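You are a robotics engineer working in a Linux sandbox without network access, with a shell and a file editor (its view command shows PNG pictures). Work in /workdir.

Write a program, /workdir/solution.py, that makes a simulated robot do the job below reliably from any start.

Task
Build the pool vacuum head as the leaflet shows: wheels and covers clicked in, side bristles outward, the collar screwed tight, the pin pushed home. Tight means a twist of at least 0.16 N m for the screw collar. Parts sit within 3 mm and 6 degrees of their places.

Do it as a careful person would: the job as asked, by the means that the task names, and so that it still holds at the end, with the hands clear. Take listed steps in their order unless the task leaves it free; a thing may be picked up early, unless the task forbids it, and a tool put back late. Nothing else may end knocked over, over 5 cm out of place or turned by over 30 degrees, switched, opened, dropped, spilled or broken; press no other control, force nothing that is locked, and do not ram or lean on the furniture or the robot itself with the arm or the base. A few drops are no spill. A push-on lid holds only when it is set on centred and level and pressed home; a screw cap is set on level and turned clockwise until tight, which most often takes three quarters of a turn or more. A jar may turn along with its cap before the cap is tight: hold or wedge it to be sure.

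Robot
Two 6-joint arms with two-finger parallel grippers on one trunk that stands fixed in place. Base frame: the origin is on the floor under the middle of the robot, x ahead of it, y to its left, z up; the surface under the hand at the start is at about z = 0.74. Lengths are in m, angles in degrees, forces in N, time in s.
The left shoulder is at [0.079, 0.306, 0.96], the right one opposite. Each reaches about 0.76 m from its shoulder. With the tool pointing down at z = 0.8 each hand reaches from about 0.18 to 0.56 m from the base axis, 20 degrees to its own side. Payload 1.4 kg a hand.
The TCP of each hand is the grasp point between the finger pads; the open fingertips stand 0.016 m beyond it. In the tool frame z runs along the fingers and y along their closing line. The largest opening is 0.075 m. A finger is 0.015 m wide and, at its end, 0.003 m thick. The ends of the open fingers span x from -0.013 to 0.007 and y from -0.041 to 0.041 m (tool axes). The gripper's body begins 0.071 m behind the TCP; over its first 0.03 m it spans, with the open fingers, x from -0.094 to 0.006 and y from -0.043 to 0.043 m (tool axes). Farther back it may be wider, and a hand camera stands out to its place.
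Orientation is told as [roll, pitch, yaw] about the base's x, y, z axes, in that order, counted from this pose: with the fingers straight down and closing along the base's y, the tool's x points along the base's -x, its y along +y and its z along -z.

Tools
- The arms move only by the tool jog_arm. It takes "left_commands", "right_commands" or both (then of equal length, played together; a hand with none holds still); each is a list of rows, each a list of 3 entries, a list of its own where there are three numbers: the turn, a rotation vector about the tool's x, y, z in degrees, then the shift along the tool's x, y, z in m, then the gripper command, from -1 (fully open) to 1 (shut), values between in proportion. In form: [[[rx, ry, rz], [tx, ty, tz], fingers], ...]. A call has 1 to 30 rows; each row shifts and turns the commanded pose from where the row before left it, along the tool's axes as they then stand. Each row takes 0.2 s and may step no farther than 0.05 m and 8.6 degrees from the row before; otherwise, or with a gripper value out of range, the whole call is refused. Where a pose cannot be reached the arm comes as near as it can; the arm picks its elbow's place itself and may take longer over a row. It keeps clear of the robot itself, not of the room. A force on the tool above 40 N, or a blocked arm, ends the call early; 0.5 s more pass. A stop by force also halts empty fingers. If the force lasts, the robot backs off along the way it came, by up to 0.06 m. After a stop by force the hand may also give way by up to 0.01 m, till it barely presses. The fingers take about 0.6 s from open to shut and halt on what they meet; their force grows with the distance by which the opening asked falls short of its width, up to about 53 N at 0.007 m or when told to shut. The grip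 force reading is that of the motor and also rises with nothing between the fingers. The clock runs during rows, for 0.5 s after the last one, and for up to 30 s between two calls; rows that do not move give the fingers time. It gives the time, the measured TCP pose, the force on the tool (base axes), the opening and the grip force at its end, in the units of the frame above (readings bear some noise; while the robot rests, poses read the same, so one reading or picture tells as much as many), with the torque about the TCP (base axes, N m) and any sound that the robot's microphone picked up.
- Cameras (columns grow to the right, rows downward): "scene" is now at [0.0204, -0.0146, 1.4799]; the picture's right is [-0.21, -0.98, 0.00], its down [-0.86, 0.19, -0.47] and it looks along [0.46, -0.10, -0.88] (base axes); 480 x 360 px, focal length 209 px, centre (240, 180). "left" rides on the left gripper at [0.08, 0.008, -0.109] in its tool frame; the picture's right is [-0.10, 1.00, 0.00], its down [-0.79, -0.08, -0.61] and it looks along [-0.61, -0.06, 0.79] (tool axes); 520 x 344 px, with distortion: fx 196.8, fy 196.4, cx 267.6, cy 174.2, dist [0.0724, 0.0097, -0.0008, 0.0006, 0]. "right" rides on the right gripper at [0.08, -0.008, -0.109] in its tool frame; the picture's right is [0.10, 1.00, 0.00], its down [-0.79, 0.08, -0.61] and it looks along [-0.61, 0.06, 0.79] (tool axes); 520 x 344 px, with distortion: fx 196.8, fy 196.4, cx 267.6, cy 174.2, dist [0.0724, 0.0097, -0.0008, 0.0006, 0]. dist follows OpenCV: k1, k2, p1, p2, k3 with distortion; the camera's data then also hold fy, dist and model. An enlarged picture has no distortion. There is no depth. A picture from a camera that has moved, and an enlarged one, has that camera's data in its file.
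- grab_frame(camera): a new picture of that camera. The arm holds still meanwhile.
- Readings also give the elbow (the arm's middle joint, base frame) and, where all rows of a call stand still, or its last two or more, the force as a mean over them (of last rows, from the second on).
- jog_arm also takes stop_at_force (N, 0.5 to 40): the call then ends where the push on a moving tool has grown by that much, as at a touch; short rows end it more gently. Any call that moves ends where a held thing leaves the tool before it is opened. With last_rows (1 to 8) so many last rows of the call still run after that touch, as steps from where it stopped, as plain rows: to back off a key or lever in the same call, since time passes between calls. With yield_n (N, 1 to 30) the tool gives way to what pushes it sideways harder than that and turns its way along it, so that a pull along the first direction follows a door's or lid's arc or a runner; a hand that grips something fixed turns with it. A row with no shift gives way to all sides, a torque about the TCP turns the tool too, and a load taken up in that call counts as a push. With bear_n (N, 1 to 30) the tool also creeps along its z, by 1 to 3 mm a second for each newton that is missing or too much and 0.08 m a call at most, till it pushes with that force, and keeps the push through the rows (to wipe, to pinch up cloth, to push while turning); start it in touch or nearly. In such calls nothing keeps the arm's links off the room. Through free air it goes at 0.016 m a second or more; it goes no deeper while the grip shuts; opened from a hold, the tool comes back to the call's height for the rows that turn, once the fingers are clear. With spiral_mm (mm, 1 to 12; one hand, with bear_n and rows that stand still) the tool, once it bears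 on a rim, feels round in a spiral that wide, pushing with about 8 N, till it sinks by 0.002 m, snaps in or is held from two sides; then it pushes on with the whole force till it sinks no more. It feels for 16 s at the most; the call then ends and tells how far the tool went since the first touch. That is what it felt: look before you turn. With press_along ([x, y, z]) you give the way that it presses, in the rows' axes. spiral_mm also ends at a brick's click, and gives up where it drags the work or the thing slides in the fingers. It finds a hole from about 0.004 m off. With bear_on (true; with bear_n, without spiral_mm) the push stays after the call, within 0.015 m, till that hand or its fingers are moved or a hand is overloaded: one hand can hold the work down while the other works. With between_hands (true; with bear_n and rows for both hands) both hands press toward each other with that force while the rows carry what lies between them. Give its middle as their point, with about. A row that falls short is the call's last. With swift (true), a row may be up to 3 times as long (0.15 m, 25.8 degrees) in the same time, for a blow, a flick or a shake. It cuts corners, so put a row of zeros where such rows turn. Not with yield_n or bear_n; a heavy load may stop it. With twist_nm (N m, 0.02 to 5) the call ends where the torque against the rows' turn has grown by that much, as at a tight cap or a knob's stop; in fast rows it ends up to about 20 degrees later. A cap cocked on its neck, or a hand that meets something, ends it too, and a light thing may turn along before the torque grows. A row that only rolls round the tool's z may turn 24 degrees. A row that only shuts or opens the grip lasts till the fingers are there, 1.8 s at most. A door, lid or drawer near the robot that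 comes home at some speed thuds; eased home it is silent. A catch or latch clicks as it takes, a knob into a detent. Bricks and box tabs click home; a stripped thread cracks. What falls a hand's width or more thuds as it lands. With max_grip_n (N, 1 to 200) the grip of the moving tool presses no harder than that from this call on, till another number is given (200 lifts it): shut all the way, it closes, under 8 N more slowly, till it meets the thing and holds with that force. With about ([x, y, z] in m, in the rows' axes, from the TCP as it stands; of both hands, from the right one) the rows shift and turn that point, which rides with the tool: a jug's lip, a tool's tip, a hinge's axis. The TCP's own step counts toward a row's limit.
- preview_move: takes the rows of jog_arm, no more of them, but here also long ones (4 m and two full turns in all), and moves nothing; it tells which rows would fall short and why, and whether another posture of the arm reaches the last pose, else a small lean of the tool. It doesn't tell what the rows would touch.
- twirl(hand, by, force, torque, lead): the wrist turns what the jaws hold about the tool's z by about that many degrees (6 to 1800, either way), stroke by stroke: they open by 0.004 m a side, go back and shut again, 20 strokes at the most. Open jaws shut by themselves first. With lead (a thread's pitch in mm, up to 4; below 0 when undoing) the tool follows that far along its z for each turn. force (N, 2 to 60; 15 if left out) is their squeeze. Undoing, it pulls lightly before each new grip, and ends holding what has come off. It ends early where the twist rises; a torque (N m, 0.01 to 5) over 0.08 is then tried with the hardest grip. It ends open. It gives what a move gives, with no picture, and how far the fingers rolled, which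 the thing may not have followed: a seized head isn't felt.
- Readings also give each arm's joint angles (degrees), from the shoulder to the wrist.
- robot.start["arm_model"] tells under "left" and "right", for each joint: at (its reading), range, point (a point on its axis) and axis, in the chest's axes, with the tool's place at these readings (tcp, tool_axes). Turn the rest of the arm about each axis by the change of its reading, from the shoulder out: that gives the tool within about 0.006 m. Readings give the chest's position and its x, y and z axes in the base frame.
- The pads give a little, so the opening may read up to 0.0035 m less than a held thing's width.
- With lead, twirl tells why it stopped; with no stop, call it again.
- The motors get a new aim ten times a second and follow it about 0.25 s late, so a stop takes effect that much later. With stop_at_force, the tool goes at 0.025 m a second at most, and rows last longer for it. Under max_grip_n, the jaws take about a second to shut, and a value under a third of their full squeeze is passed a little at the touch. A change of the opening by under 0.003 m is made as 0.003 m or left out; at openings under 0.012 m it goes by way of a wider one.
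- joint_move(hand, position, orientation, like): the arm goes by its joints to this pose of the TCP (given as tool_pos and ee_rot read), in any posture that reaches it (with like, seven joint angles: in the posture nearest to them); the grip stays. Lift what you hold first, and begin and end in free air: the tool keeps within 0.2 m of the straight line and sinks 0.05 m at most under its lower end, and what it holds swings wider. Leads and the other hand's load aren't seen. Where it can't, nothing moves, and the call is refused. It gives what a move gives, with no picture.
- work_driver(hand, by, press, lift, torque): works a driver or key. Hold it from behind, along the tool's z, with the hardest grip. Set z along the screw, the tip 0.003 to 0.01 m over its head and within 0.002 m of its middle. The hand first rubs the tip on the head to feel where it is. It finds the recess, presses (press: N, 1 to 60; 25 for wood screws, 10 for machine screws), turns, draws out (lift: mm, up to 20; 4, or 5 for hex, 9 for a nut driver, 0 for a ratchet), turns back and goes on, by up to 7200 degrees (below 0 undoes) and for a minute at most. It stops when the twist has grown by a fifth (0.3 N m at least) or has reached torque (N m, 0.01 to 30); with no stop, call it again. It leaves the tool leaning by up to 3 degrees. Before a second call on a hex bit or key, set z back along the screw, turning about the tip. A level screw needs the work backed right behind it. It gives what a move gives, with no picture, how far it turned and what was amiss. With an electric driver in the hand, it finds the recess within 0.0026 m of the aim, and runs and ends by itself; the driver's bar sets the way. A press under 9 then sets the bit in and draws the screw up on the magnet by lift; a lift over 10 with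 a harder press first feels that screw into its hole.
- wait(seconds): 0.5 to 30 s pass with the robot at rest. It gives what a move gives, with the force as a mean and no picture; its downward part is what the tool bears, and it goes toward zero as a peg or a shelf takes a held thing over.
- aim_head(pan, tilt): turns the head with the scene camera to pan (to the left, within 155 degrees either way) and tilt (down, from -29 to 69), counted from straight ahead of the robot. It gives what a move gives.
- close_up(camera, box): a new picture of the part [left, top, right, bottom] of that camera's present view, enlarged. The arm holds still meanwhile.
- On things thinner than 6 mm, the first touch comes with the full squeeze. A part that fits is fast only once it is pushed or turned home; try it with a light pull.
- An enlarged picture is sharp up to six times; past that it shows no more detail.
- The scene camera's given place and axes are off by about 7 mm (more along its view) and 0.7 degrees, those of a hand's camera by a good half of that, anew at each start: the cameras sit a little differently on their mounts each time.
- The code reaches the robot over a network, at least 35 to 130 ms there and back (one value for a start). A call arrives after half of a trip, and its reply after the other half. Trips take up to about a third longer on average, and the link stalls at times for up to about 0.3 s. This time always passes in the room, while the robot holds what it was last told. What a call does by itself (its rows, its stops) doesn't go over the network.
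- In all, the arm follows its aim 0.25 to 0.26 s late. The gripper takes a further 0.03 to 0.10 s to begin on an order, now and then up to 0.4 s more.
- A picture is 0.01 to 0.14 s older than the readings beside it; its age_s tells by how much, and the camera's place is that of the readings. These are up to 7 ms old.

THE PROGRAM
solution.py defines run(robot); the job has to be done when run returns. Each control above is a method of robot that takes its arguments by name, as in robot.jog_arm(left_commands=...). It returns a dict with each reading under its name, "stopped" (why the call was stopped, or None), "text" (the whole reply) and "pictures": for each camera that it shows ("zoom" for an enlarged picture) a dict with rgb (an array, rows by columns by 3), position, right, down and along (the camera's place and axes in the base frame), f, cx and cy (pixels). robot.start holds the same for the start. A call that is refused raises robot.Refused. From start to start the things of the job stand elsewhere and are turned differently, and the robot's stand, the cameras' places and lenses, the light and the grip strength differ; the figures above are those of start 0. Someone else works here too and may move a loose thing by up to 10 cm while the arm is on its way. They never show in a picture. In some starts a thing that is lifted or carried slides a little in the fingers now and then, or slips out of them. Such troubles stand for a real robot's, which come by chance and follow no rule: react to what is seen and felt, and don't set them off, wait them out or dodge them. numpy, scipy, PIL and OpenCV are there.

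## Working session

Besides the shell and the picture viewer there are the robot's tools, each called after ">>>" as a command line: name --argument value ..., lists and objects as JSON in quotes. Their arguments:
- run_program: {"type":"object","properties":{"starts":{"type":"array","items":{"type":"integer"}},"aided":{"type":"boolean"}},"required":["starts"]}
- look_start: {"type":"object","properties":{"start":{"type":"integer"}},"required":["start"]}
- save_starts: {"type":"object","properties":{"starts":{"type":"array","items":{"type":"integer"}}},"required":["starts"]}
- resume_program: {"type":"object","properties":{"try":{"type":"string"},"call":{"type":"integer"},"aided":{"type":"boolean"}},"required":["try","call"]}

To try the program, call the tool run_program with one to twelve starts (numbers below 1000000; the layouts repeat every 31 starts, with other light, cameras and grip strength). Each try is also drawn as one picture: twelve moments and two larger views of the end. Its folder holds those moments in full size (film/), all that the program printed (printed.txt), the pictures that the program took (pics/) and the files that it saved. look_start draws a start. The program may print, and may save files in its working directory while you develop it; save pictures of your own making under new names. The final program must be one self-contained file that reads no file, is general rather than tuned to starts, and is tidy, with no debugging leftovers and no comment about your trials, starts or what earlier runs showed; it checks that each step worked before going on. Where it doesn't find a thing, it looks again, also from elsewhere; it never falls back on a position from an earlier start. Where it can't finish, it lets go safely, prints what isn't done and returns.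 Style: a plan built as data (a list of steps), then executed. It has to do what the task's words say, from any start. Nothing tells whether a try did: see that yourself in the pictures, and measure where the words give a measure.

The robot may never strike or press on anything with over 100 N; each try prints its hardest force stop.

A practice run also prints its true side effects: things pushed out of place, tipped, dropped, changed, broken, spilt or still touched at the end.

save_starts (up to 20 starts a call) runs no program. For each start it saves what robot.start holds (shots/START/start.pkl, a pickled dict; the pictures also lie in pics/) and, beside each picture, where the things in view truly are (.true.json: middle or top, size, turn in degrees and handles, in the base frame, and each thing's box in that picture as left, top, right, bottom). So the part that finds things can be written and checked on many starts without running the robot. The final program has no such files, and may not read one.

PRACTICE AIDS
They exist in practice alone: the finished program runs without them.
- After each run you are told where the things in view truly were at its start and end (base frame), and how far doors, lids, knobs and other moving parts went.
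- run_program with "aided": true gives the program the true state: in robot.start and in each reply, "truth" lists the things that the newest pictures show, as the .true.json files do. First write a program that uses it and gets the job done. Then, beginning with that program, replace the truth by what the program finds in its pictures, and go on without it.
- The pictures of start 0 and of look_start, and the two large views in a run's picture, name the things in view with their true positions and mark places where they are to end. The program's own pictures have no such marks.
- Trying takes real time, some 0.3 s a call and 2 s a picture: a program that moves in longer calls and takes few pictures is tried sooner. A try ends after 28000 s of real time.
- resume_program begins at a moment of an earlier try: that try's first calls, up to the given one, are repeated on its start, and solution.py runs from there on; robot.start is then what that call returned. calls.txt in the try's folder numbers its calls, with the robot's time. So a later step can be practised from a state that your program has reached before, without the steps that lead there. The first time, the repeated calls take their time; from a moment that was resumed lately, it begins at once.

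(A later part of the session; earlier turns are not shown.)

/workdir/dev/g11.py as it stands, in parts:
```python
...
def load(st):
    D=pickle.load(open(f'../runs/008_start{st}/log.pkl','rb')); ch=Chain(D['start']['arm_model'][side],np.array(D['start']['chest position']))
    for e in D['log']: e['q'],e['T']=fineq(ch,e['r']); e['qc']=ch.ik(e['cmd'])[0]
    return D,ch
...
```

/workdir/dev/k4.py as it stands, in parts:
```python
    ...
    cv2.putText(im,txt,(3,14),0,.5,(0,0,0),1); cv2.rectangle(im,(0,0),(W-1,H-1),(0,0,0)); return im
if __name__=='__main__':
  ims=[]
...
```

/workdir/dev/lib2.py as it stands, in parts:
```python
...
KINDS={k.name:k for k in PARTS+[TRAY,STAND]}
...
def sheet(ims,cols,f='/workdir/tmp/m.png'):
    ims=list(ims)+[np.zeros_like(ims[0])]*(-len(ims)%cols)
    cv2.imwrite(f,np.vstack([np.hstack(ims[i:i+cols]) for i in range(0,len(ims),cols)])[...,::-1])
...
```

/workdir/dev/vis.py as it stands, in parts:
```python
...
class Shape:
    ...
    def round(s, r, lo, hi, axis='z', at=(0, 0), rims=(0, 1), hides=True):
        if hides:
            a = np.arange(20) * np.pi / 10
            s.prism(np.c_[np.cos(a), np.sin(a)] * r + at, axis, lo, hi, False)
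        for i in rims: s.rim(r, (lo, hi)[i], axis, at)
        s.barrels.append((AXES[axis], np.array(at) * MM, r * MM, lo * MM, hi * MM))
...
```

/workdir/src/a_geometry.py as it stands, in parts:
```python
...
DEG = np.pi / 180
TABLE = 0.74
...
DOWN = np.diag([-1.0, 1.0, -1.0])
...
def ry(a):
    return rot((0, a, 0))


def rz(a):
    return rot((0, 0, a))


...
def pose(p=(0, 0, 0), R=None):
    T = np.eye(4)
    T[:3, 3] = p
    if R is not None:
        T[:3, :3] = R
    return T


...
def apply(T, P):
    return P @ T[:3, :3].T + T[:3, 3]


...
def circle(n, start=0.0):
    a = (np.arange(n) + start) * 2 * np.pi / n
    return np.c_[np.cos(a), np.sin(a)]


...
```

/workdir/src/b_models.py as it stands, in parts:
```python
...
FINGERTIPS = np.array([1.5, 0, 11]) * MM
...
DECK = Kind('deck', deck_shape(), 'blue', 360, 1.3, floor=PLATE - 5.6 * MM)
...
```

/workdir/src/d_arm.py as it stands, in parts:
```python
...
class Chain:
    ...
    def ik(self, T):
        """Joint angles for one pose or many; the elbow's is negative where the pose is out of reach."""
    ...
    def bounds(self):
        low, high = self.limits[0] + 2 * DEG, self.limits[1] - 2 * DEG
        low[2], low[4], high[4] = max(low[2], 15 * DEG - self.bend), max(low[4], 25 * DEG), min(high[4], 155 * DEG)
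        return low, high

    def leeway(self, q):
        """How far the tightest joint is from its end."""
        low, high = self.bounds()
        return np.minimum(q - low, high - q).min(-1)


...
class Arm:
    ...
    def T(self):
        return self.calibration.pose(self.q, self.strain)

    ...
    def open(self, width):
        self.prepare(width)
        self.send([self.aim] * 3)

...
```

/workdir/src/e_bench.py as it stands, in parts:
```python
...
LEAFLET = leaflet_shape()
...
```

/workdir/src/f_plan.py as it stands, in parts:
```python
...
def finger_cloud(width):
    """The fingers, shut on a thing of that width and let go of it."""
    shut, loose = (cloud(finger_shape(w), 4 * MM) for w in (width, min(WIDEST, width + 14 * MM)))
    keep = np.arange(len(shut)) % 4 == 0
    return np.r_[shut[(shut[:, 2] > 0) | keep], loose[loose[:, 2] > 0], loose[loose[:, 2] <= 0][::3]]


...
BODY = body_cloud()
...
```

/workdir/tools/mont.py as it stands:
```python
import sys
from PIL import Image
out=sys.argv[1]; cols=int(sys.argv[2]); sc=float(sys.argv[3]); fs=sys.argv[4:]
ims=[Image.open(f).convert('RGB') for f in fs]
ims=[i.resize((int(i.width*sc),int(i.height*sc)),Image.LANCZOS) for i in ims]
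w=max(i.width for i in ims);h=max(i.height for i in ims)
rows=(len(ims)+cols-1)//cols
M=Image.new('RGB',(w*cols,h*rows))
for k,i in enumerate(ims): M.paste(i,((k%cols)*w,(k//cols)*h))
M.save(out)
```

```bash
cd /workdir; cat src/h_steps.py; cat dev/hooks.py dev/x17.py; cat dev/mock.py
```

```text
# ---------------------------------------------------------------- the steps

class Job(Worker):
    def get_ready(self):
        if self.bench.deck is None:
            self.clear_view()
        self.survey()
        note('missing', [k.name for k in self.unseen()])  # DEV
        for arm in self.arms[::-1]:
            if len(arm.calibration.views) < 5:
                self.calibrate(arm)
        self.sweep()

    def free_seat(self, kind):
        """Of the seats that are still empty, the one farthest from the parts."""
        bench = self.bench
        middle = np.mean([t.T for t in bench.loose if t.kind is kind] or [bench.deck], 0)
        seats = [S for S in kind.seats if not any(t.kind is kind and apart(t.T, S) < 0.01 for t in bench.fitted)]
        return max(seats, key=lambda S: apart(bench.deck @ S, middle))

    def bring(self, kind):
        """Brings one part of that kind to a seat, if need be by way of the table."""
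        seat, afresh = self.free_seat(kind), bool(self.hold)
        route = Route(self.bench, self.arms, kind, seat)
        for _ in range(6):
            if not self.hold:
                self.take(route)
            tool, at_seat = route.place(self.arm, self.hold, afresh)
            note('place', at_seat, tool[:3, 3] * 1e3, 'q', self.arm.calibration.joints(tool) / DEG)  # DEV
            if at_seat:
                self.hush()
                return Seating(self, seat, tool).run()
            self.set_down(tool)
            afresh = False
        raise Trouble(f'the {kind.name} could not be brought to its seat')

    def mount(self, kind, count):
        """Sees to it that so many parts of that kind are home, going by the last one's click or else by its looks."""
        bench = self.bench
        if sum(t.kind is kind for t in bench.fitted) < count:
            self.bring(kind)
        part = bench.fitted[-1]
        for _ in range(3):
            if kind.clicks and self.clicked():
                return
            T = self.sight_fitted(part)
            miss, inward = offset(part.T, T), np.array(kind.inward)
            high, aside = -miss[:3] @ inward / MM, norm(np.cross(miss[:3], inward)) / MM
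            if aside > 2.2 or norm(np.cross(miss[3:], inward)) > 4.5 * DEG or high > max(kind.gates[-1][0] - 2.2, kind.proud):
                bench.fitted.remove(part)
                bench.loose.append(Thing(kind, bench.deck @ T, askew=True))
                raise Trouble(f'the {kind.name} is not in its seat')
            if high < kind.proud and not kind.clicks:
                return
            self.tamp(part)
        raise Trouble(f'the {kind.name} does not go home')

    def screw_collar(self):
        bench, collar = self.bench, self.bench.fitted[-1]
        poses = [bench.deck @ pose(collar.T[:3, 3] + UP * 2 * MM, rz(a * DEG)) for a in range(90, -91, -10)]
        arm, tools = best_hold(self.arms, self.arm, poses, COLLAR.pinches, Relief(bench.obstacles(collar)), 7)
        tools, width = inv(bench.deck) @ tools, COLLAR.pinches[0].width + 11 * MM
        self.reach_on_deck(arm, tools[0], width)
        for stroke in range(24):
            arm.trim(bench.deck @ tools[0], FINGERTIPS, 1.5 * MM)
            arm.shut(30)
            q0, d0 = arm.T, bench.deck  # DEV
            try:
                arm.follow([arm.calibration.joints(bench.deck @ shifted(T, -UP * 3 * MM)) for T in tools[1:]], 2.5 * DEG,
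                           learn=False, twist_nm=0.3)
            except Halted as halt:
                note('halted', halt)  # DEV
            note('stroke', stroke, 'w %.1f' % (arm.opening * 1e3), offset(q0, arm.T) / np.repeat([MM, DEG], 3), np.round(arm.reply[arm.side + '_moment'], 2).tolist(), np.array(arm.reply[arm.side + '_wrist_force']))  # DEV
            rest = angle((inv(bench.deck @ tools[-1]) @ arm.T)[:3, :3])
            arm.relax()
            arm.open(width)
            self.sight_fitted(collar)
            note('deck moved', offset(d0, bench.deck) / np.repeat([MM, DEG], 3))  # DEV
            if rest > 10 * DEG and stroke > 1:
                break
            arm.follow([arm.calibration.joints(bench.deck @ T) for T in tools[-2::-1]])
            self.sight_seat(6 * MM)
        arm.rise(0.04)

    def push_pin(self):
        bench, pin = self.bench, self.bench.fitted[-1]
        out = max(0, (pin.T - self.sight_fitted(pin))[1, 3] / MM)
        grip = pinches((54, -4.5 - out / 2, 36), 61, [0], [39])[0].tool
        arm = min(self.arms, key=lambda arm: reach_cost(arm, (bench.deck @ grip)[None], [0 * UP])[0] + (arm is not self.arm))
        self.hush()
        self.reach_on_deck(arm, grip, WIDEST, 0.04)
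        arm.trim(bench.deck @ grip, FINGERTIPS, 1.5 * MM)
        note('squeeze at', offset(grip, inv(bench.deck) @ arm.T) / np.repeat([MM, DEG], 3), np.array(arm.reply[arm.side + '_wrist_force']))  # DEV
        for force in (6, 12, 20, 30, 50):
            arm.shut(force)
            note('squeeze', force, 'w %.1f' % (arm.opening * 1e3), arm.reply[arm.side + '_grasp_force'])  # DEV
        arm.open(WIDEST)
        arm.rise(0.04)
        self.sight_fitted(pin)

    def recover(self, trouble):
        """Gets the hand clear after a step has failed, and finds again what is lost."""
        lost = isinstance(trouble, Lost)
        if self.arm:
            try:
                self.check_grip()
            except Lost:
                lost = True
            if not self.hold:
                self.arm.open(max(self.arm.opening, 0.03))
            self.arm.rise(max(0.01, min(0.06, TABLE + 0.16 - self.arm.T[2, 3])))
        if lost and self.bench.deck is not None:
            self.survey()
            self.sweep()

    def attempt(self, action, *arguments):
        """Does a step, in several tries if need be; gives what is amiss if none succeeds."""
        trouble = None
        for _ in range(5):
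            try:
                if trouble:
                    self.recover(trouble)
                return action(self, *arguments)
            except (Trouble, self.robot.Refused) as error:
                trouble = error
                note('TROUBLE', repr(error))  # DEV
        return trouble

    def give_up(self):
        """Sets down what the hand holds, and takes the hands clear."""
        with suppress(Trouble, self.robot.Refused):
            self.recover(None)
            if self.hold:
                self.set_down(Route(self.bench, self.arms, self.kind, self.kind.seats[0]).place(self.arm, self.hold, True)[0])
            self.park()


def plan():
    steps = [('find the parts and calibrate the arms', Job.get_ready)]
    for kind in PARTS:
        count = len(kind.seats)
        steps += [(f'fit the {kind.name}' + f' no. {n}' * (count > 1), Job.mount, kind, n) for n in range(1, count + 1)]
        steps += [('screw the collar tight', Job.screw_collar)] * (kind is COLLAR)
    return steps + [('push the pin home', Job.push_pin), ('take the hands clear', Job.park)]


def run(robot):
    job, steps = Job(robot), plan()
    for i, (name, *step) in enumerate(steps):
        trouble = job.attempt(*step)
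        if trouble:
            job.give_up()
            print(f'Could not {name}: {trouble}.')
            print('Not done:', '; '.join(step[0] for step in steps[i:-1]))
            return
    print('The vacuum head is built.')


import pickle, time, traceback, os
np.set_printoptions(precision=1, suppress=True, linewidth=220)
DEV = dict(moves=[], fits=[], decks=[], t=0, n=0, keys=set(), log=None, calls=0)
def note(*a):
    if DEV['log'] is None: DEV['log'] = open('log.txt', 'w')
    print('%4d %5.0f' % (DEV['calls'], DEV['t']), *a, file=DEV['log'], flush=True)
def dev_reply(arm, r):
    DEV['t'] = r['time']
    new = set(r) - DEV['keys']; DEV['keys'] |= set(r)
    if new and len(new) < 6: note('KEYS', {k: str(r[k])[:150] for k in new})
    if r.get('stopped'): note('STOPPED', r['stopped'], '|', r['text'][:300].replace('\n', ' '))
def dev_move(arm, path, way, peak):
    DEV['moves'].append(dict(t=DEV['t'], side=arm.side, q0=path[0], goal=path[-1], q=arm.q, aim=peak, way=way, load=arm.load))
def dev_kick(arm, turns, start): DEV.setdefault('kicks', []).append(dict(t=DEV['t'], side=arm.side, turns=turns, got=arm.q - start, q=start, st=arm.friction.sticking.copy(), load=arm.load))
def dev_pic(pic): return dict(jpg=cv2.imencode('.jpg', pic.rgb, [1, 95])[1], f=pic.f, c=pic.centre, cam=pic.T, d=pic.distance)
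def dev_deck(bench, pics, hand, reach):
    w = DEV['w']; K = {id(k.shape): k.name for k in PARTS}
    DEV['decks'].append(dict(n=DEV['n'] + 1, t=DEV['t'], pics=[dev_pic(p) for p in pics], tool=hand[0][1], w=w.arm.opening, held=[(K[id(s)], T) for s, T in hand[1:]], reach=reach, deck=bench.deck, side=w.arm.side,
                             fitted=[(t.kind.name, t.T) for t in bench.fitted], q=w.arm.q, strain=w.arm.strain, mount=w.arm.mount, load=w.arm.load))
def dev_fit(stage, name, q, T, pic=None, shape=None, others=(), extra=None):
    if pic is None: return
    DEV['n'] += 1; os.makedirs('ov', exist_ok=True); im = pic.rgb.copy()
    for p in visible(shape, T, pic, others, 6)[1]: cv2.circle(im, tuple(np.round(p * 16).astype(int)), 8, (255, 0, 0), -1, cv2.LINE_AA, 4)
    cv2.putText(im, '%d %s %s %s' % (DEV['n'], stage, name, np.round(q, 2).tolist()), (3, 14), 0, .5, (0, 255, 0), 1)
    cv2.imwrite('ov/%03d_%s_%s.jpg' % (DEV['n'], stage, name), im[..., ::-1])
    if stage != 'deck': note('   fit', DEV['n'], stage, name, np.round(q, 2).tolist(), T[:3, 3] * 1e3)
    if stage in ('inspect', 'held', 'seated'):
        DEV['fits'].append(dict(n=DEV['n'], stage=stage, name=name, q=q, T=T, jpg=cv2.imencode('.jpg', pic.rgb, [1, 93])[1], f=pic.f, c=pic.centre, cam=pic.T, tool=others[0][1], w=DEV['w'].arm.opening, deck=DEV['w'].bench.deck, extra=extra))
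class Counting:
    def __init__(s, robot): s.r = robot; s.start = robot.start; s.Refused = robot.Refused
    def __getattr__(s, k):
        def f(**kw):
            DEV['calls'] += 1
            return getattr(s.r, k)(**kw)
        return f
def dev_state(w, name, step):
    S = dict(calls=DEV['calls'], step=step, arms=[{k: getattr(a, k) for k in ('aim', 'q', 'mount', 'fingers', 'load', 'opening', 'strain')} | dict(cal=a.calibration.values, views=a.calibration.views, fr=(a.friction.terms, a.friction.spread)) for a in w.arms],
             arm=w.arm and w.arm.side, deck=w.bench.deck, middle=w.bench.middle, loose=[(t.kind.name, t.T) for t in w.bench.loose], fitted=[(t.kind.name, t.T) for t in w.bench.fitted],
             start={k: v for k, v in DEV['start'].items() if k not in ('pictures', 'text', 'truth')} | dict(pictures={k: dict(v, rgb=v['rgb'].shape) for k, v in DEV['start']['pictures'].items()}))
    os.makedirs('state', exist_ok=True); pickle.dump(S, open('state/%s.pkl' % name, 'wb')); note('STATE', name)
def dev_restore(robot, S):
    now = robot.start; st = S['start']; robot.start = DEV['start'] = dict(st, pictures={k: dict(v, rgb=np.zeros(v['rgb'], np.uint8)) for k, v in st['pictures'].items()})
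    w = DEV['w'] = Job(robot); K = {k.name: k for k in PARTS + [TRAY, STAND]}
    for a, s in zip(w.arms, S['arms']):
        for k in ('aim', 'q', 'mount', 'fingers', 'load', 'opening', 'strain'): setattr(a, k, s[k])
        a.calibration.use(s['cal']); a.calibration.views = s['views']; a.friction.terms, a.friction.spread = s['fr']
        if a.side == S['arm']: w.arm = a
    b = w.bench; b.deck, b.middle = S['deck'], S['middle']; b.loose = [Thing(K[n], T) for n, T in S['loose']]; b.fitted = [Thing(K[n], T) for n, T in S['fitted']]
    DEV['calls'] = S['calls']; w.step = S['step']
    return w
def dev_save():
    pickle.dump(dict(moves=DEV['moves'], fits=DEV['fits'], decks=DEV['decks'], kicks=DEV.get('kicks')), open('data.pkl', 'wb'))
def dev_claim(tag):
    for k in range(99):
        try: os.close(os.open('/tmp/claim_%s_%d' % (tag, k), os.O_CREAT | os.O_EXCL)); return k
        except FileExistsError: pass
def dev_run(robot, only=range(99), state=None, go_on=False):
    robot = Counting(robot); DEV['start'] = robot.start; t0 = time.time(); failed = []
    w = DEV['w'] = dev_restore(robot, state) if state else Job(robot)
    try:
        for i, (name, *step) in enumerate(plan()):
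            if state and i <= state['step'] or i not in only or {18: 17, 20: 19, 21: 20}.get(i) in failed: continue
            note('STEP', i, name, 'real %.0f cpu %.0f' % (time.time() - t0, time.process_time()))
            trouble = w.attempt(*step)
            if trouble:
                print('FAILED', name, repr(trouble)); failed += [i] + [20] * (i == 19); w.give_up()
                if not go_on or i == 0: break
            dev_state(w, '%02d' % i, i); dev_save()
    except Exception as e:
        note(traceback.format_exc()); print(repr(e))
    dev_save()
def run(robot):
    k = dev_claim('17'); note('claim', k)
    A = [0, 5, 6, 7, 8, *range(15, 23)]; B = [0, 1, 2, *range(5, 15), 22]
    dev_run(robot, B if k % 5 in (1, 3) else A, go_on=True)
"""mock.py layouts...: runs the whole plan on an ideal robot with the vision patched out."""
from lib2 import *
import lib2, traceback
V=os.environ.get('V')
class Mock:
    class Refused(Exception): pass
    def __init__(s,st):
        s.start=pickle.load(open(f'../shots/{st%31}/start.pkl','rb')); s.r={k:v for k,v in s.start.items() if k!='pictures'}; s.r['stopped']=None; s.calls=0; s.t=0
        s.cmd={d:pose(s.r[d+'_tool_pos'],Rotation.from_euler('xyz',s.r[d+'_ee_rot'],degrees=True).as_matrix()@DOWN) for d in ('left','right')}; s.q={}; s.turned=0
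    def out(s,d):
        a=s.w.arms[d=='right']; c=a.chain.ik(s.cmd[d])-a.sag(a.q); q=s.q.get(d,c); b=a.friction.lead(np.ones(6),a.chain.levers(q))-a.friction.lead(np.zeros(6),a.chain.levers(q))
        s.q[d]=q=np.clip(q,c-abs(b),c+abs(b)); T=a.chain.fk(q)
        s.r[d+'_tool_pos']=T[:3,3]; s.r[d+'_ee_rot']=Rotation.from_matrix(T[:3,:3]@DOWN).as_euler('xyz',degrees=True)
    def jog_arm(s,left_commands=None,right_commands=None,**o):
        s.calls+=1; r={}
        for d,rows in (('left',left_commands),('right',right_commands)):
            for t,sh,f in rows or ():
                assert norm(t)<=8.6 and norm(sh)<=.05 and abs(f)<=1 and len(rows)<=30
                s.cmd[d]=s.cmd[d]@pose(sh,rot(np.array(t)*DEG)); s.out(d); s.t+=.2
                s.r[d+'_gripper_width']=(1-f)/2*WIDEST if f<1 else s.width
                if 'twist_nm' in o:
                    s.turned+=abs(t[2])
                    if s.turned>300: return dict(s.r,stopped='twist')
        s.t+=.6
        return dict(s.r)
    def joint_move(s,hand,position,orientation,like):
        s.cmd[hand]=pose(position,Rotation.from_euler('xyz',orientation,degrees=True).as_matrix()@DOWN); s.out(hand); return dict(s.r)
    def close_up(s,camera,box): return dict(pictures=dict(zoom=dict(rgb=np.full((86,130,3),128,np.uint8),f=50,cx=65,cy=43)))
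    def wait(s,seconds): return dict(s.r)
lib2.measure=lambda shape,T,*a,**k:(T,.6)
Bench.inspect=lambda *a:True
Bench.sight_deck=Bench.glimpse_deck=lambda s,*a:(s.deck,.5)
Worker.find_fingers=lambda s:True
Calibration.learn=lambda s,*a:s.views.append(a)
Friction.learn=lambda *a:None
_pick=Route.pick; _press=Arm.press; _over=Bench.overview
def pick(s,*a):
    r=_pick(s,*a); R.width=r[2].width; return r
Route.pick=pick
def press(s,force,at,*a):
    aim=s.aim; _press(s,force*.02,at,*a)
    if norm(force)>(30 if len(R.w.bench.fitted)%3==0 else 15): s.sounds+='snap'
Arm.press=press
def nudge(s,turns): s.follow(s.q+turns,moving=turns!=0)
Arm.nudge=nudge
RELAYS=[]
_sd=Worker.set_down
def sd(s,*a): RELAYS.append(s.kind.name); return _sd(s,*a)
Worker.set_down=sd
if V: lib2.note=lambda *a: print('  ',*a) if a[0] in V.split(',') or V=='all' else None
else: lib2.note=lambda *a: print('   ',*a) if a[0]=='TROUBLE' else None
for st in map(int,sys.argv[1:]):
    D=pickle.load(open(glob.glob(f'../runs/*_start{st}/scene.pkl')[0],'rb')); m=mosaic0(D); lib2.mosaic=lambda r: Picture(m,given_pose(m),.85)
    R=Mock(st); w=R.w=Job(R); t0=time.time(); R.width=.05
    def over(s):
        if s.deck is None:
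            f=f'../tmp/over{st}.pkl'
            if os.path.exists(f):
                s.deck,s.middle,L=pickle.load(open(f,'rb')); s.loose=[Thing(KINDS[n],T) for n,T in L]
            else:
                _over(s); pickle.dump((s.deck,s.middle,[(t.kind.name,t.T) for t in s.loose]),open(f,'wb'))
            print(st,'missing',[k.name for k in PARTS if s.missing(k)],end=' ')
            for k in PARTS:
                if s.missing(k): s.loose.append(Thing(k,k.lying(rz(1),*(s.middle[:2]+[.22,-.27]))))
    Bench.overview=over
    try:
        for name,*step in plan():
            if V: print(name)
            tr=w.attempt(*step)
            if tr:
                print(st,'FAILED',name,repr(tr)); pickle.dump((w.bench.deck,w.bench.middle,[(t.kind.name,t.T) for t in w.bench.loose],[(t.kind.name,t.T) for t in w.bench.fitted]),open(f'../tmp/fail{st}.pkl','wb')); break
    except Exception: traceback.print_exc()
    print(st,'calls',R.calls,'time %.0f'%R.t,'cpu %.0f'%(time.time()-t0),'relays',*RELAYS,flush=True); RELAYS.clear()
```

```bash
cd /workdir; ls runs | tail -15; ls tmp | head -80; cat tools/lg.sh tools/ov.sh dev/lib2.py dev/m1.py; df -h . | tail -1
```

```text
016_start42
016_start44
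016_start46
016_start48
016_start50
017_start31
017_start32
017_start33
017_start35
017_start37
017_start38
017_start40
017_start42
017_start44
017_start49
a.png
a.txt
b.png
c.png
cams.pkl
fail36.pkl
fail39.pkl
fail48.pkl
fail50.pkl
g13_13.pkl
g13_2.pkl
g13_5.pkl
g2.pkl
g3.pkl
g4.pkl
g5.pkl
g6.pkl
h1.pkl
h10.pkl
h11_1.pkl
h11_2.pkl
h3.pkl
m.png
nudges.pkl
o1.txt
o2.txt
over31.pkl
over32.pkl
over33.pkl
over34.pkl
over35.pkl
over36.pkl
over37.pkl
over38.pkl
over39.pkl
over40.pkl
over41.pkl
over42.pkl
over43.pkl
over44.pkl
over45.pkl
over46.pkl
over47.pkl
over48.pkl
over49.pkl
over50.pkl
p7.pkl
s31.png
s33.png
s34.png
s35.png
s37.png
s38.png
s40.png
s41.png
s43.png
s45.png
s47.png
s49.png
src_012
src_014
t13.png
t2.png
t5.png
#!/bin/bash
# lg.sh run from to [pattern to drop]
awk -v a=$2 -v b=$3 '$2>=a && $2<=b' runs/$1/log.txt | grep -vE "${4:- fit }" | sed -E 's/ +/ /g; s/\[ /[/g; s/\. /.0 /g' | cut -c1-150
#!/bin/bash
# ov.sh run t0 t1 stage-pattern sed-selection [cols] [scale]
python tools/mont.py tmp/m.png ${6:-3} ${7:-1} $(awk -v a=$2 -v b=$3 '$2>=a && $2<=b' runs/$1/log.txt | grep -E "fit [0-9]+ ($4)" | awk -v r=$1 '{printf "runs/%s/ov/%03d_%s_%s.jpg\n",r,$4,$5,$6}' | sed -n "$5")
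import os,pickle,glob,sys,time
_d=os.path.dirname(os.path.abspath(__file__))
for _f in sorted(glob.glob(os.path.join(_d,'../src/*.py'))): exec(compile(open(_f).read(),_f,'exec'))
exec(open(os.path.join(_d,'draw.py')).read())
def dev_reply(*a): pass
dev_kick=dev_move=dev_fit=dev_deck=note=dev_reply
np.set_printoptions(precision=2,suppress=True,linewidth=200)
def mosaic0(D):
    t=D['tiles']; w=D['wide']; out=[]
    for k,z in enumerate(t):
        x,y=k%4*120,100+k//4*90; a=w['rgb'][y:y+90,x:x+120].astype(np.float32); b=cv2.resize(z['rgb'],(120,90),interpolation=cv2.INTER_AREA).astype(np.float32)
        out.append(np.clip(z['rgb']*np.median((a+5)/(b+5),(0,1)),0,255).astype(np.uint8))
    return dict(t[0],rgb=np.vstack([np.hstack(out[:4]),np.hstack(out[4:])]))
KINDS={k.name:k for k in PARTS+[TRAY,STAND]}
def unpic(p):
    return Picture(dict(rgb=cv2.imdecode(p['jpg'],1),f=p['f'],cx=p['c'][0]+.5,cy=p['c'][1]+.5),p['cam'],p.get('d',.2))
def undeck(d):
    B=Bench(None); B.deck=d['deck'].copy(); B.fitted=[Thing(KINDS[n],T) for n,T in d['fitted']]
    return B,[unpic(p) for p in d['pics']],[(hand_shape(d['w']),d['tool'])]+[(KINDS[n].shape,T) for n,T in d['held']]
def over(pic,shape,T,others,txt='',col=(255,0,0),im=None):
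    im=pic.rgb.copy() if im is None else im
    for p in visible(shape,T,pic,others,5)[1]: cv2.circle(im,tuple(np.round(p*16).astype(int)),8,col,-1,cv2.LINE_AA,4)
    cv2.putText(im,txt,(3,14),0,.5,(0,255,0),1); return im
def sheet(ims,cols,f='/workdir/tmp/m.png'):
    ims=list(ims)+[np.zeros_like(ims[0])]*(-len(ims)%cols)
    cv2.imwrite(f,np.vstack([np.hstack(ims[i:i+cols]) for i in range(0,len(ims),cols)])[...,::-1])
U=np.repeat([MM,DEG],3)
"""per seating: list of strokes with the heights after them"""
import re,sys,glob
for f in sorted(glob.glob('../runs/%s_start*/log.txt'%sys.argv[1])):
    st=f.split('start')[1][:2]; kind=None; out=[]
    for l in open(f):
        w=l.replace('[',' ').replace(']',' ').split()
        if len(w)<3: continue
        if w[2]=='take': kind=w[3]; side=w[4][0]; wd=float(w[w.index('w')+1])*1e3
        if w[2]=='place' and w[3]=='True':
            q=list(map(float,w[-6:])); out.append([kind,'%s t%s %s w%.0f lean%.0f,%.0f j6 %.0f:'%(st,w[1],side,wd,180-sum(q[1:4])+0,q[4]-90,q[5])])
        if w[2]=='standing': S=list(map(float,w[3:]))
        if w[2]=='GATE': out[-1].append('%s%.1f(%.1f,%.1f)'%('+' if w[-1]=='passed' else 'x',*S[:3]))
        if w[2]=='HEARD' and out: out[-1].append(w[-1][:6])
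        if w[2] in('press','tamp') and out: out[-1].append(w[2][0]+w[3])
        if w[2]=='SEATED' and out and len(out[-1])<60: out[-1].append('S(%s,%s,%s)'%tuple(w[6:9]))
    for o in out:
        if o[0] in sys.argv[2:]: print(' '.join(o[1:int(16)]), '..%d'%len(o) if len(o)>16 else '')
/dev/vda        252G  5.4G   76G   7% /
```

View /workdir/start0/pics/000_scene.png

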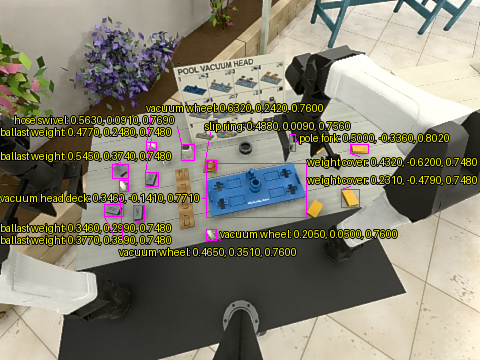

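```bash
cd /workdir/dev; export OMP_NUM_THREADS=1; (timeout 280 python mock.py 36 39 41 > ../tmp/o1.txt 2>&1 &) ; timeout 280 python mock.py 47 48 50 > ../tmp/o2.txt 2>&1; sleep 5; cat ../tmp/o1.txt ../tmp/o2.txt | uniq | cut -c1-200
```

```text
36 missing []     TROUBLE Trouble('the cover is out of reach')
    TROUBLE Trouble('the cover is out of reach')
36 FAILED fit the cover no. 3 Trouble('the cover is out of reach')
36 calls 285 time 749 cpu 17 relays cover cover
39 missing []     TROUBLE Trouble('the weight is out of reach')
    TROUBLE Trouble('the weight is out of reach')
39 FAILED fit the weight no. 4 Trouble('the weight is out of reach')
39 calls 184 time 518 cpu 10 relays
41 missing []     TROUBLE Trouble('the cover is out of reach')
    TROUBLE Trouble('the cover is out of reach')
41 FAILED fit the cover no. 4 Trouble('the cover is out of reach')
41 calls 339 time 891 cpu 21 relays wheel wheel wheel weight cover
47 missing []     TROUBLE Trouble('the pin is out of reach')
    TROUBLE Trouble('the pin is out of reach')
47 FAILED fit the pin Trouble('the pin is out of reach')
47 calls 458 time 1223 cpu 29 relays cover brush
48 missing []     TROUBLE Trouble('the wheel is out of reach')
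    TROUBLE Trouble('the wheel is out of reach')
48 FAILED fit the wheel no. 4 Trouble('the wheel is out of reach')
48 calls 125 time 370 cpu 20 relays
50 missing []     TROUBLE Trouble('the brush is out of reach')
    TROUBLE Trouble('the brush is out of reach')
50 FAILED fit the brush no. 2 Trouble('the brush is out of reach')
50 calls 365 time 970 cpu 27 relays wheel wheel weight cover
```

```bash
cd /workdir/dev; cat > n1.py <<'E'
from lib2 import *
for st in range(31,51):
    deck,mid,L=pickle.load(open(f'../tmp/over{st}.pkl','rb'))
    print(st,'deck',(deck[:2,3]*1e3).round(),' '.join('%s(%d,%d)'%(n[:3],*(T[:2,3]*1e3)) for n,T in L if n in('fork','pin','ring','swivel','collar','brush') or T[0,3]>.62 or abs(T[1,3])>.55))
E
python n1.py
```

```text
31 deck [ 349. -138.] for(507,-330) swi(565,97) col(543,-144) cov(441,-617) rin(491,13) bru(390,-479) bru(550,-475) whe(632,248)
32 deck [ 370. -111.] for(552,-298) swi(538,-112) col(503,-208) cov(259,-579) cov(505,-624) rin(512,21) pin(564,-364) bru(293,-451) bru(477,-375)
33 deck [343. -71.] for(489,-238) swi(462,-307) col(507,-99) rin(517,77) pin(260,-331) bru(427,-381) bru(238,-510)
34 deck [374.  53.] for(527,-155) swi(572,263) col(556,74) pin(403,-280) rin(529,173) bru(414,-453) wei(580,598) whe(629,363)
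35 deck [444. -44.] for(578,-223) swi(620,0) col(616,-280) cov(653,-487) pin(528,-296) rin(597,91) bru(668,-360) whe(663,275) bru(483,-393)
36 deck [428.  62.] for(572,-122) swi(548,121) col(588,-29) pin(382,-406) rin(603,223) bru(591,-389) bru(636,-169) wei(483,618) wei(726,464)
37 deck [386. 104.] for(543,-54) swi(563,144) col(523,32) rin(542,242) pin(237,-106) bru(489,-361) bru(301,-316) whe(398,671) whe(635,537) wei(352,597)
38 deck [420.  -5.] for(554,-191) swi(607,-260) col(544,-85) rin(573,133) pin(611,-424) wei(660,256) bru(351,-241) bru(364,-460)
39 deck [437.  -1.] for(582,-196) swi(604,22) col(540,-67) cov(638,-300) pin(500,-229) rin(600,136) bru(409,-302) bru(539,-445) whe(655,246) wei(738,325) whe(266,-654)
40 deck [368.  36.] for(518,-157) swi(499,-246) col(482,-55) rin(515,168) pin(538,-359) wei(632,453) wei(420,571) bru(619,-259) bru(250,-211)
41 deck [ 420. -142.] for(546,-323) swi(517,-67) col(601,-252) cov(632,-437) cov(756,-512) rin(575,-21) pin(491,-531) bru(559,-591) whe(663,194) wei(626,325) bru(419,-466) whe(643,123)
42 deck [375.  27.] for(538,-163) swi(474,44) col(520,-50) rin(533,168) pin(626,-297) bru(264,-374) bru(456,-378)
43 deck [380. -97.] for(500,-285) swi(524,-60) col(562,-148) cov(452,-604) rin(554,55) pin(253,-363) bru(448,-470) bru(582,-481)
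44 deck [347.   0.] for(474,-183) swi(538,65) col(500,-326) rin(497,139) pin(373,-440) bru(588,-483) bru(356,-553) whe(200,-662)
45 deck [ 384. -102.] for(545,-301) swi(577,118) col(491,-156) cov(442,-623) rin(542,21) pin(450,-507) wei(625,332) bru(474,-388) whe(635,182) bru(304,-546)
46 deck [ 376. -165.] for(542,-334) swi(612,125) col(506,-213) cov(361,-637) cov(256,-707) pin(614,-449) rin(531,-37) bru(482,-602) bru(497,-450)
47 deck [377. 108.] for(555,-88) swi(495,151) col(508,31) pin(677,-215) rin(533,229) bru(596,-195) bru(584,-371) wei(357,645) whe(598,587)
48 deck [381. -23.] for(547,-221) swi(582,-29) col(461,-267) cov(646,-314) rin(544,105) pin(482,-398) bru(541,-466) bru(331,-552)
49 deck [380.  34.] for(526,-147) swi(585,265) col(539,-68) rin(532,180) pin(253,-219) bru(366,-335) bru(324,-426) wei(542,552) wei(630,341)
50 deck [ 462. -113.] for(552,-339) swi(666,-97) col(587,-146) rin(617,18) pin(658,-420) bru(439,-504) whe(624,263) bru(632,-369) whe(723,202)
```

```bash
cd /workdir/dev; cat > n2.py <<'E'
from lib2 import *
def top(deck,mid,L,F,txt,s=.5):
    im=np.full((int(900*s),int(1600*s),3),255,np.uint8)
    px=lambda P:np.c_[(0.8-P[:,1])*1e3*s,(0.85-P[:,0])*1e3*s].astype(np.int32)
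    col=dict(blue=(80,120,255),card=(200,170,120),white=(200,200,200),grey=(110,110,130),yellow=(240,200,0),dark=(30,30,30),red=(230,0,0),orange=(255,120,0))
    items=[(LEAFLET,pose(mid),(240,240,210)),(DECK.shape,deck,col['blue'])]+[(KINDS[n].shape,deck@T,col[KINDS[n].tone]) for n,T in F]+[(KINDS[n].shape,T,col[KINDS[n].tone]) for n,T in sorted(L,key=lambda l:l[0] not in('tray','stand'))]
    for sh,T,c in items:
        for C in sh.corners: cv2.fillConvexPoly(im,cv2.convexHull(px(apply(T,C))),c)
    for n,T in L:
        if n=='fork': cv2.circle(im,tuple(px(T[None,:3,3])[0]),12,(0,160,0),1)
    for y in(.3,-.3):
        for r in(.55,.6,.65,.7): cv2.circle(im,tuple(px(np.array([[.06,y,0]]))[0]),int(r*1e3*s),(0,200,200),1)
    cv2.putText(im,txt,(3,14),0,.5,(0,0,0),1); return im
if __name__=='__main__':
    sheet([top(*pickle.load(open(f'../tmp/fail{s}.pkl','rb')),s) for s in sys.argv[1:]],2)
E
python n2.py 36 39 41 47 48 50
```

```text
(no output)
```

View /workdir/tmp/m.png

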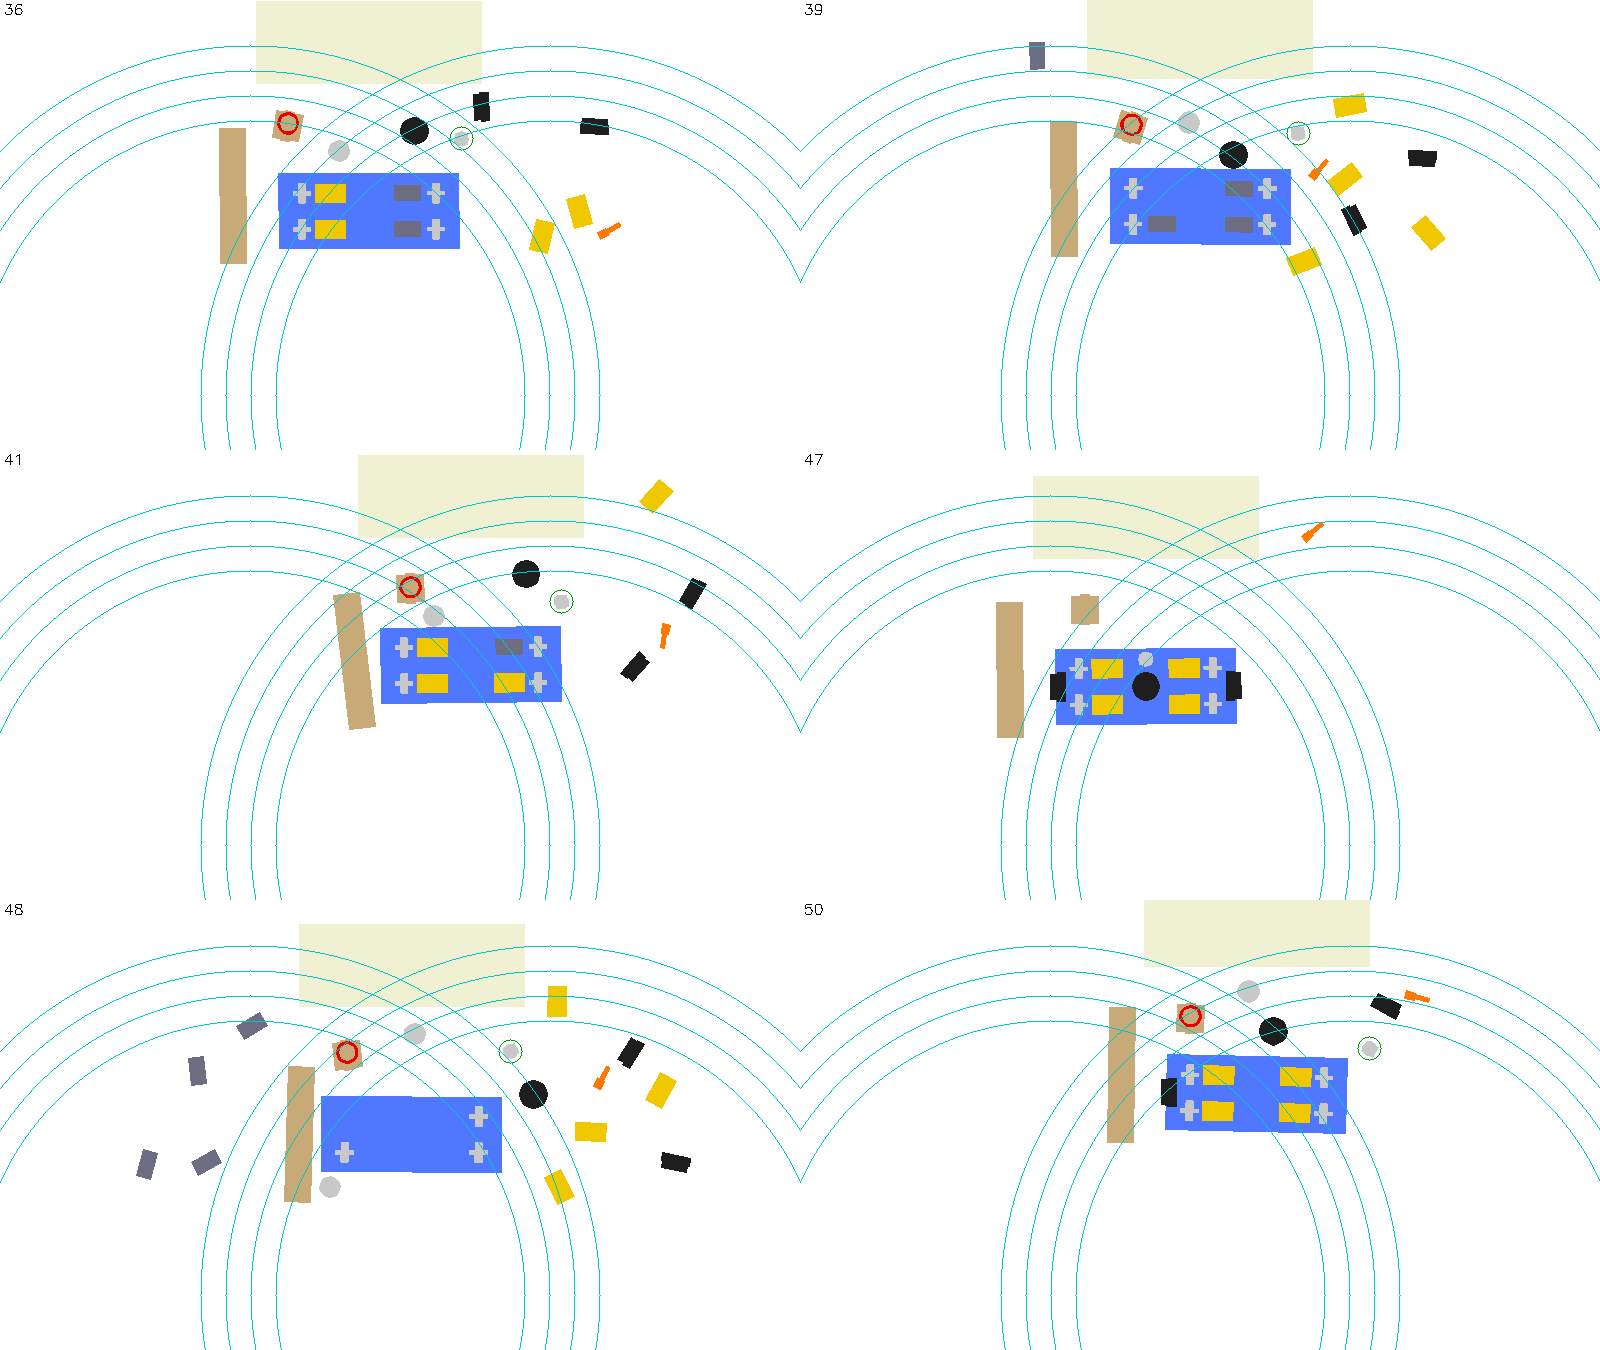

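```bash
cd /workdir/dev; cat > n3.py <<'E'
from lib2 import *
class R: start=pickle.load(open('../shots/0/start.pkl','rb'))
arms=[Arm(R,'left'),Arm(R,'right')]
c=arms[0].chain; print(c.root,c.stub,c.lengths,c.bend/DEG,c.tcp,c.limits/DEG,np.array(c.bounds())/DEG)
for lean in (30,40,45,50,55,60):
  for yaw in (0,45,90):
    best=0
    for r in np.arange(.5,.8,.002):
        T=pose((.06+r,.3,.752),ry(-lean*DEG)@rz(yaw*DEG)@DOWN)@pose(-FINGERTIPS)
        q=c.ik(T)
        if c.leeway(q)>0: best=r,q/DEG,(apply(T,BODY)[:,2].min()-TABLE)*1e3,(apply(T,finger_cloud(.03))[:,2].min()-TABLE)*1e3
    print(lean,yaw,best)
E
python n3.py
```

```text
[0.06 0.3  0.96] 0.02002023941539857 [0.26 0.25 0.07] -13.748722401550138 [ 0.04 -0.    0.17] [[-148.  -88.    2.  -88.    2. -118.]
 [ 173.  118.  175.   88.  178.  118.]] [[-146.    -86.     28.75  -86.     25.   -116.  ]
 [ 171.    116.    173.     86.    155.    116.  ]]
30 0 (np.float64(0.6160000000000001), array([-0.01, 78.2 , 30.47, 41.32, 89.99, -0.01]), np.float64(56.048690338265985), np.float64(4.779681221622312))
30 45 (np.float64(0.6280000000000001), array([-3.26, 79.75, 28.85, 41.44, 88.37, 42.17]), np.float64(61.50090413726505), np.float64(-2.995118292095311))
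30 90 (np.float64(0.6540000000000001), array([-4.61, 80.41, 31.17, 38.49, 87.69, 86.  ]), np.float64(56.916010904039084), np.float64(-4.370318478855717))
40 0 (np.float64(0.6580000000000001), array([-0.01, 80.86, 29.33, 29.82, 89.99, -0.01]), np.float64(31.814491493338704), np.float64(4.350029766643115))
40 45 (np.float64(0.6660000000000001), array([-3.21, 80.74, 31.54, 27.77, 87.94, 42.54]), np.float64(39.34015063258545), np.float64(-5.645059823785381))
40 90 (np.float64(0.6900000000000002), array([-4.53, 83.4 , 30.83, 25.86, 87.09, 86.53]), np.float64(42.30649721652191), np.float64(-7.412983105561821))
45 0 (np.float64(0.6760000000000002), array([-0.01, 81.41, 30.93, 22.67, 89.99, -0.01]), np.float64(19.42461833649556), np.float64(4.221825975931459))
45 45 (np.float64(0.6840000000000002), array([-3.18, 82.14, 31.59, 21.31, 87.75, 42.75]), np.float64(27.703316509994693), np.float64(-6.773400941098573))
45 90 (np.float64(0.7060000000000002), array([-4.49, 85.42, 30.09, 19.58, 86.82, 86.82]), np.float64(34.627420749071106), np.float64(-8.718227696193125))
50 0 (np.float64(0.6940000000000002), array([-0.01, 83.21, 30.33, 16.46, 89.99, -0.01]), np.float64(6.9782393510055), np.float64(4.152818786132828))
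50 45 (np.float64(0.7020000000000002), array([-3.15, 84.87, 29.27, 15.9 , 87.59, 42.97]), np.float64(15.946970666841809), np.float64(-7.758865141560545))
50 90 (np.float64(0.7200000000000002), array([-4.47, 87.54, 29.47, 13.08, 86.58, 87.13]), np.float64(26.776135946910085), np.float64(-9.865794064048306))
55 0 (np.float64(0.7100000000000002), array([-0.01, 84.94, 30.23,  9.83, 89.99, -0.01]), np.float64(-5.429921003722971), np.float64(4.143533383629383))
55 45 (np.float64(0.7160000000000002), array([-3.14, 86.12, 30.33,  8.59, 87.43, 43.2 ]), np.float64(4.160585993668975), np.float64(-8.59395244756611))
55 90 (np.float64(0.7300000000000002), array([-4.46, 88.44, 31.68,  4.96, 86.35, 87.44]), np.float64(18.812395828118667), np.float64(-10.846948536148759))
60 0 (np.float64(0.7240000000000002), array([-0.01, 86.77, 30.25,  2.98, 89.99, -0.01]), np.float64(-17.705429135138175), np.float64(4.194040435940738))
60 45 (np.float64(0.7280000000000002), array([-3.13, 87.59, 31.25,  1.2 , 87.29, 43.43]), np.float64(-7.56613600534739), np.float64(-9.272307340477237))
60 90 (np.float64(0.7400000000000002), array([-4.45, 91.15, 30.39, -1.47, 86.15, 87.77]), np.float64(10.796809263638796), np.float64(-11.6542239345242))
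```

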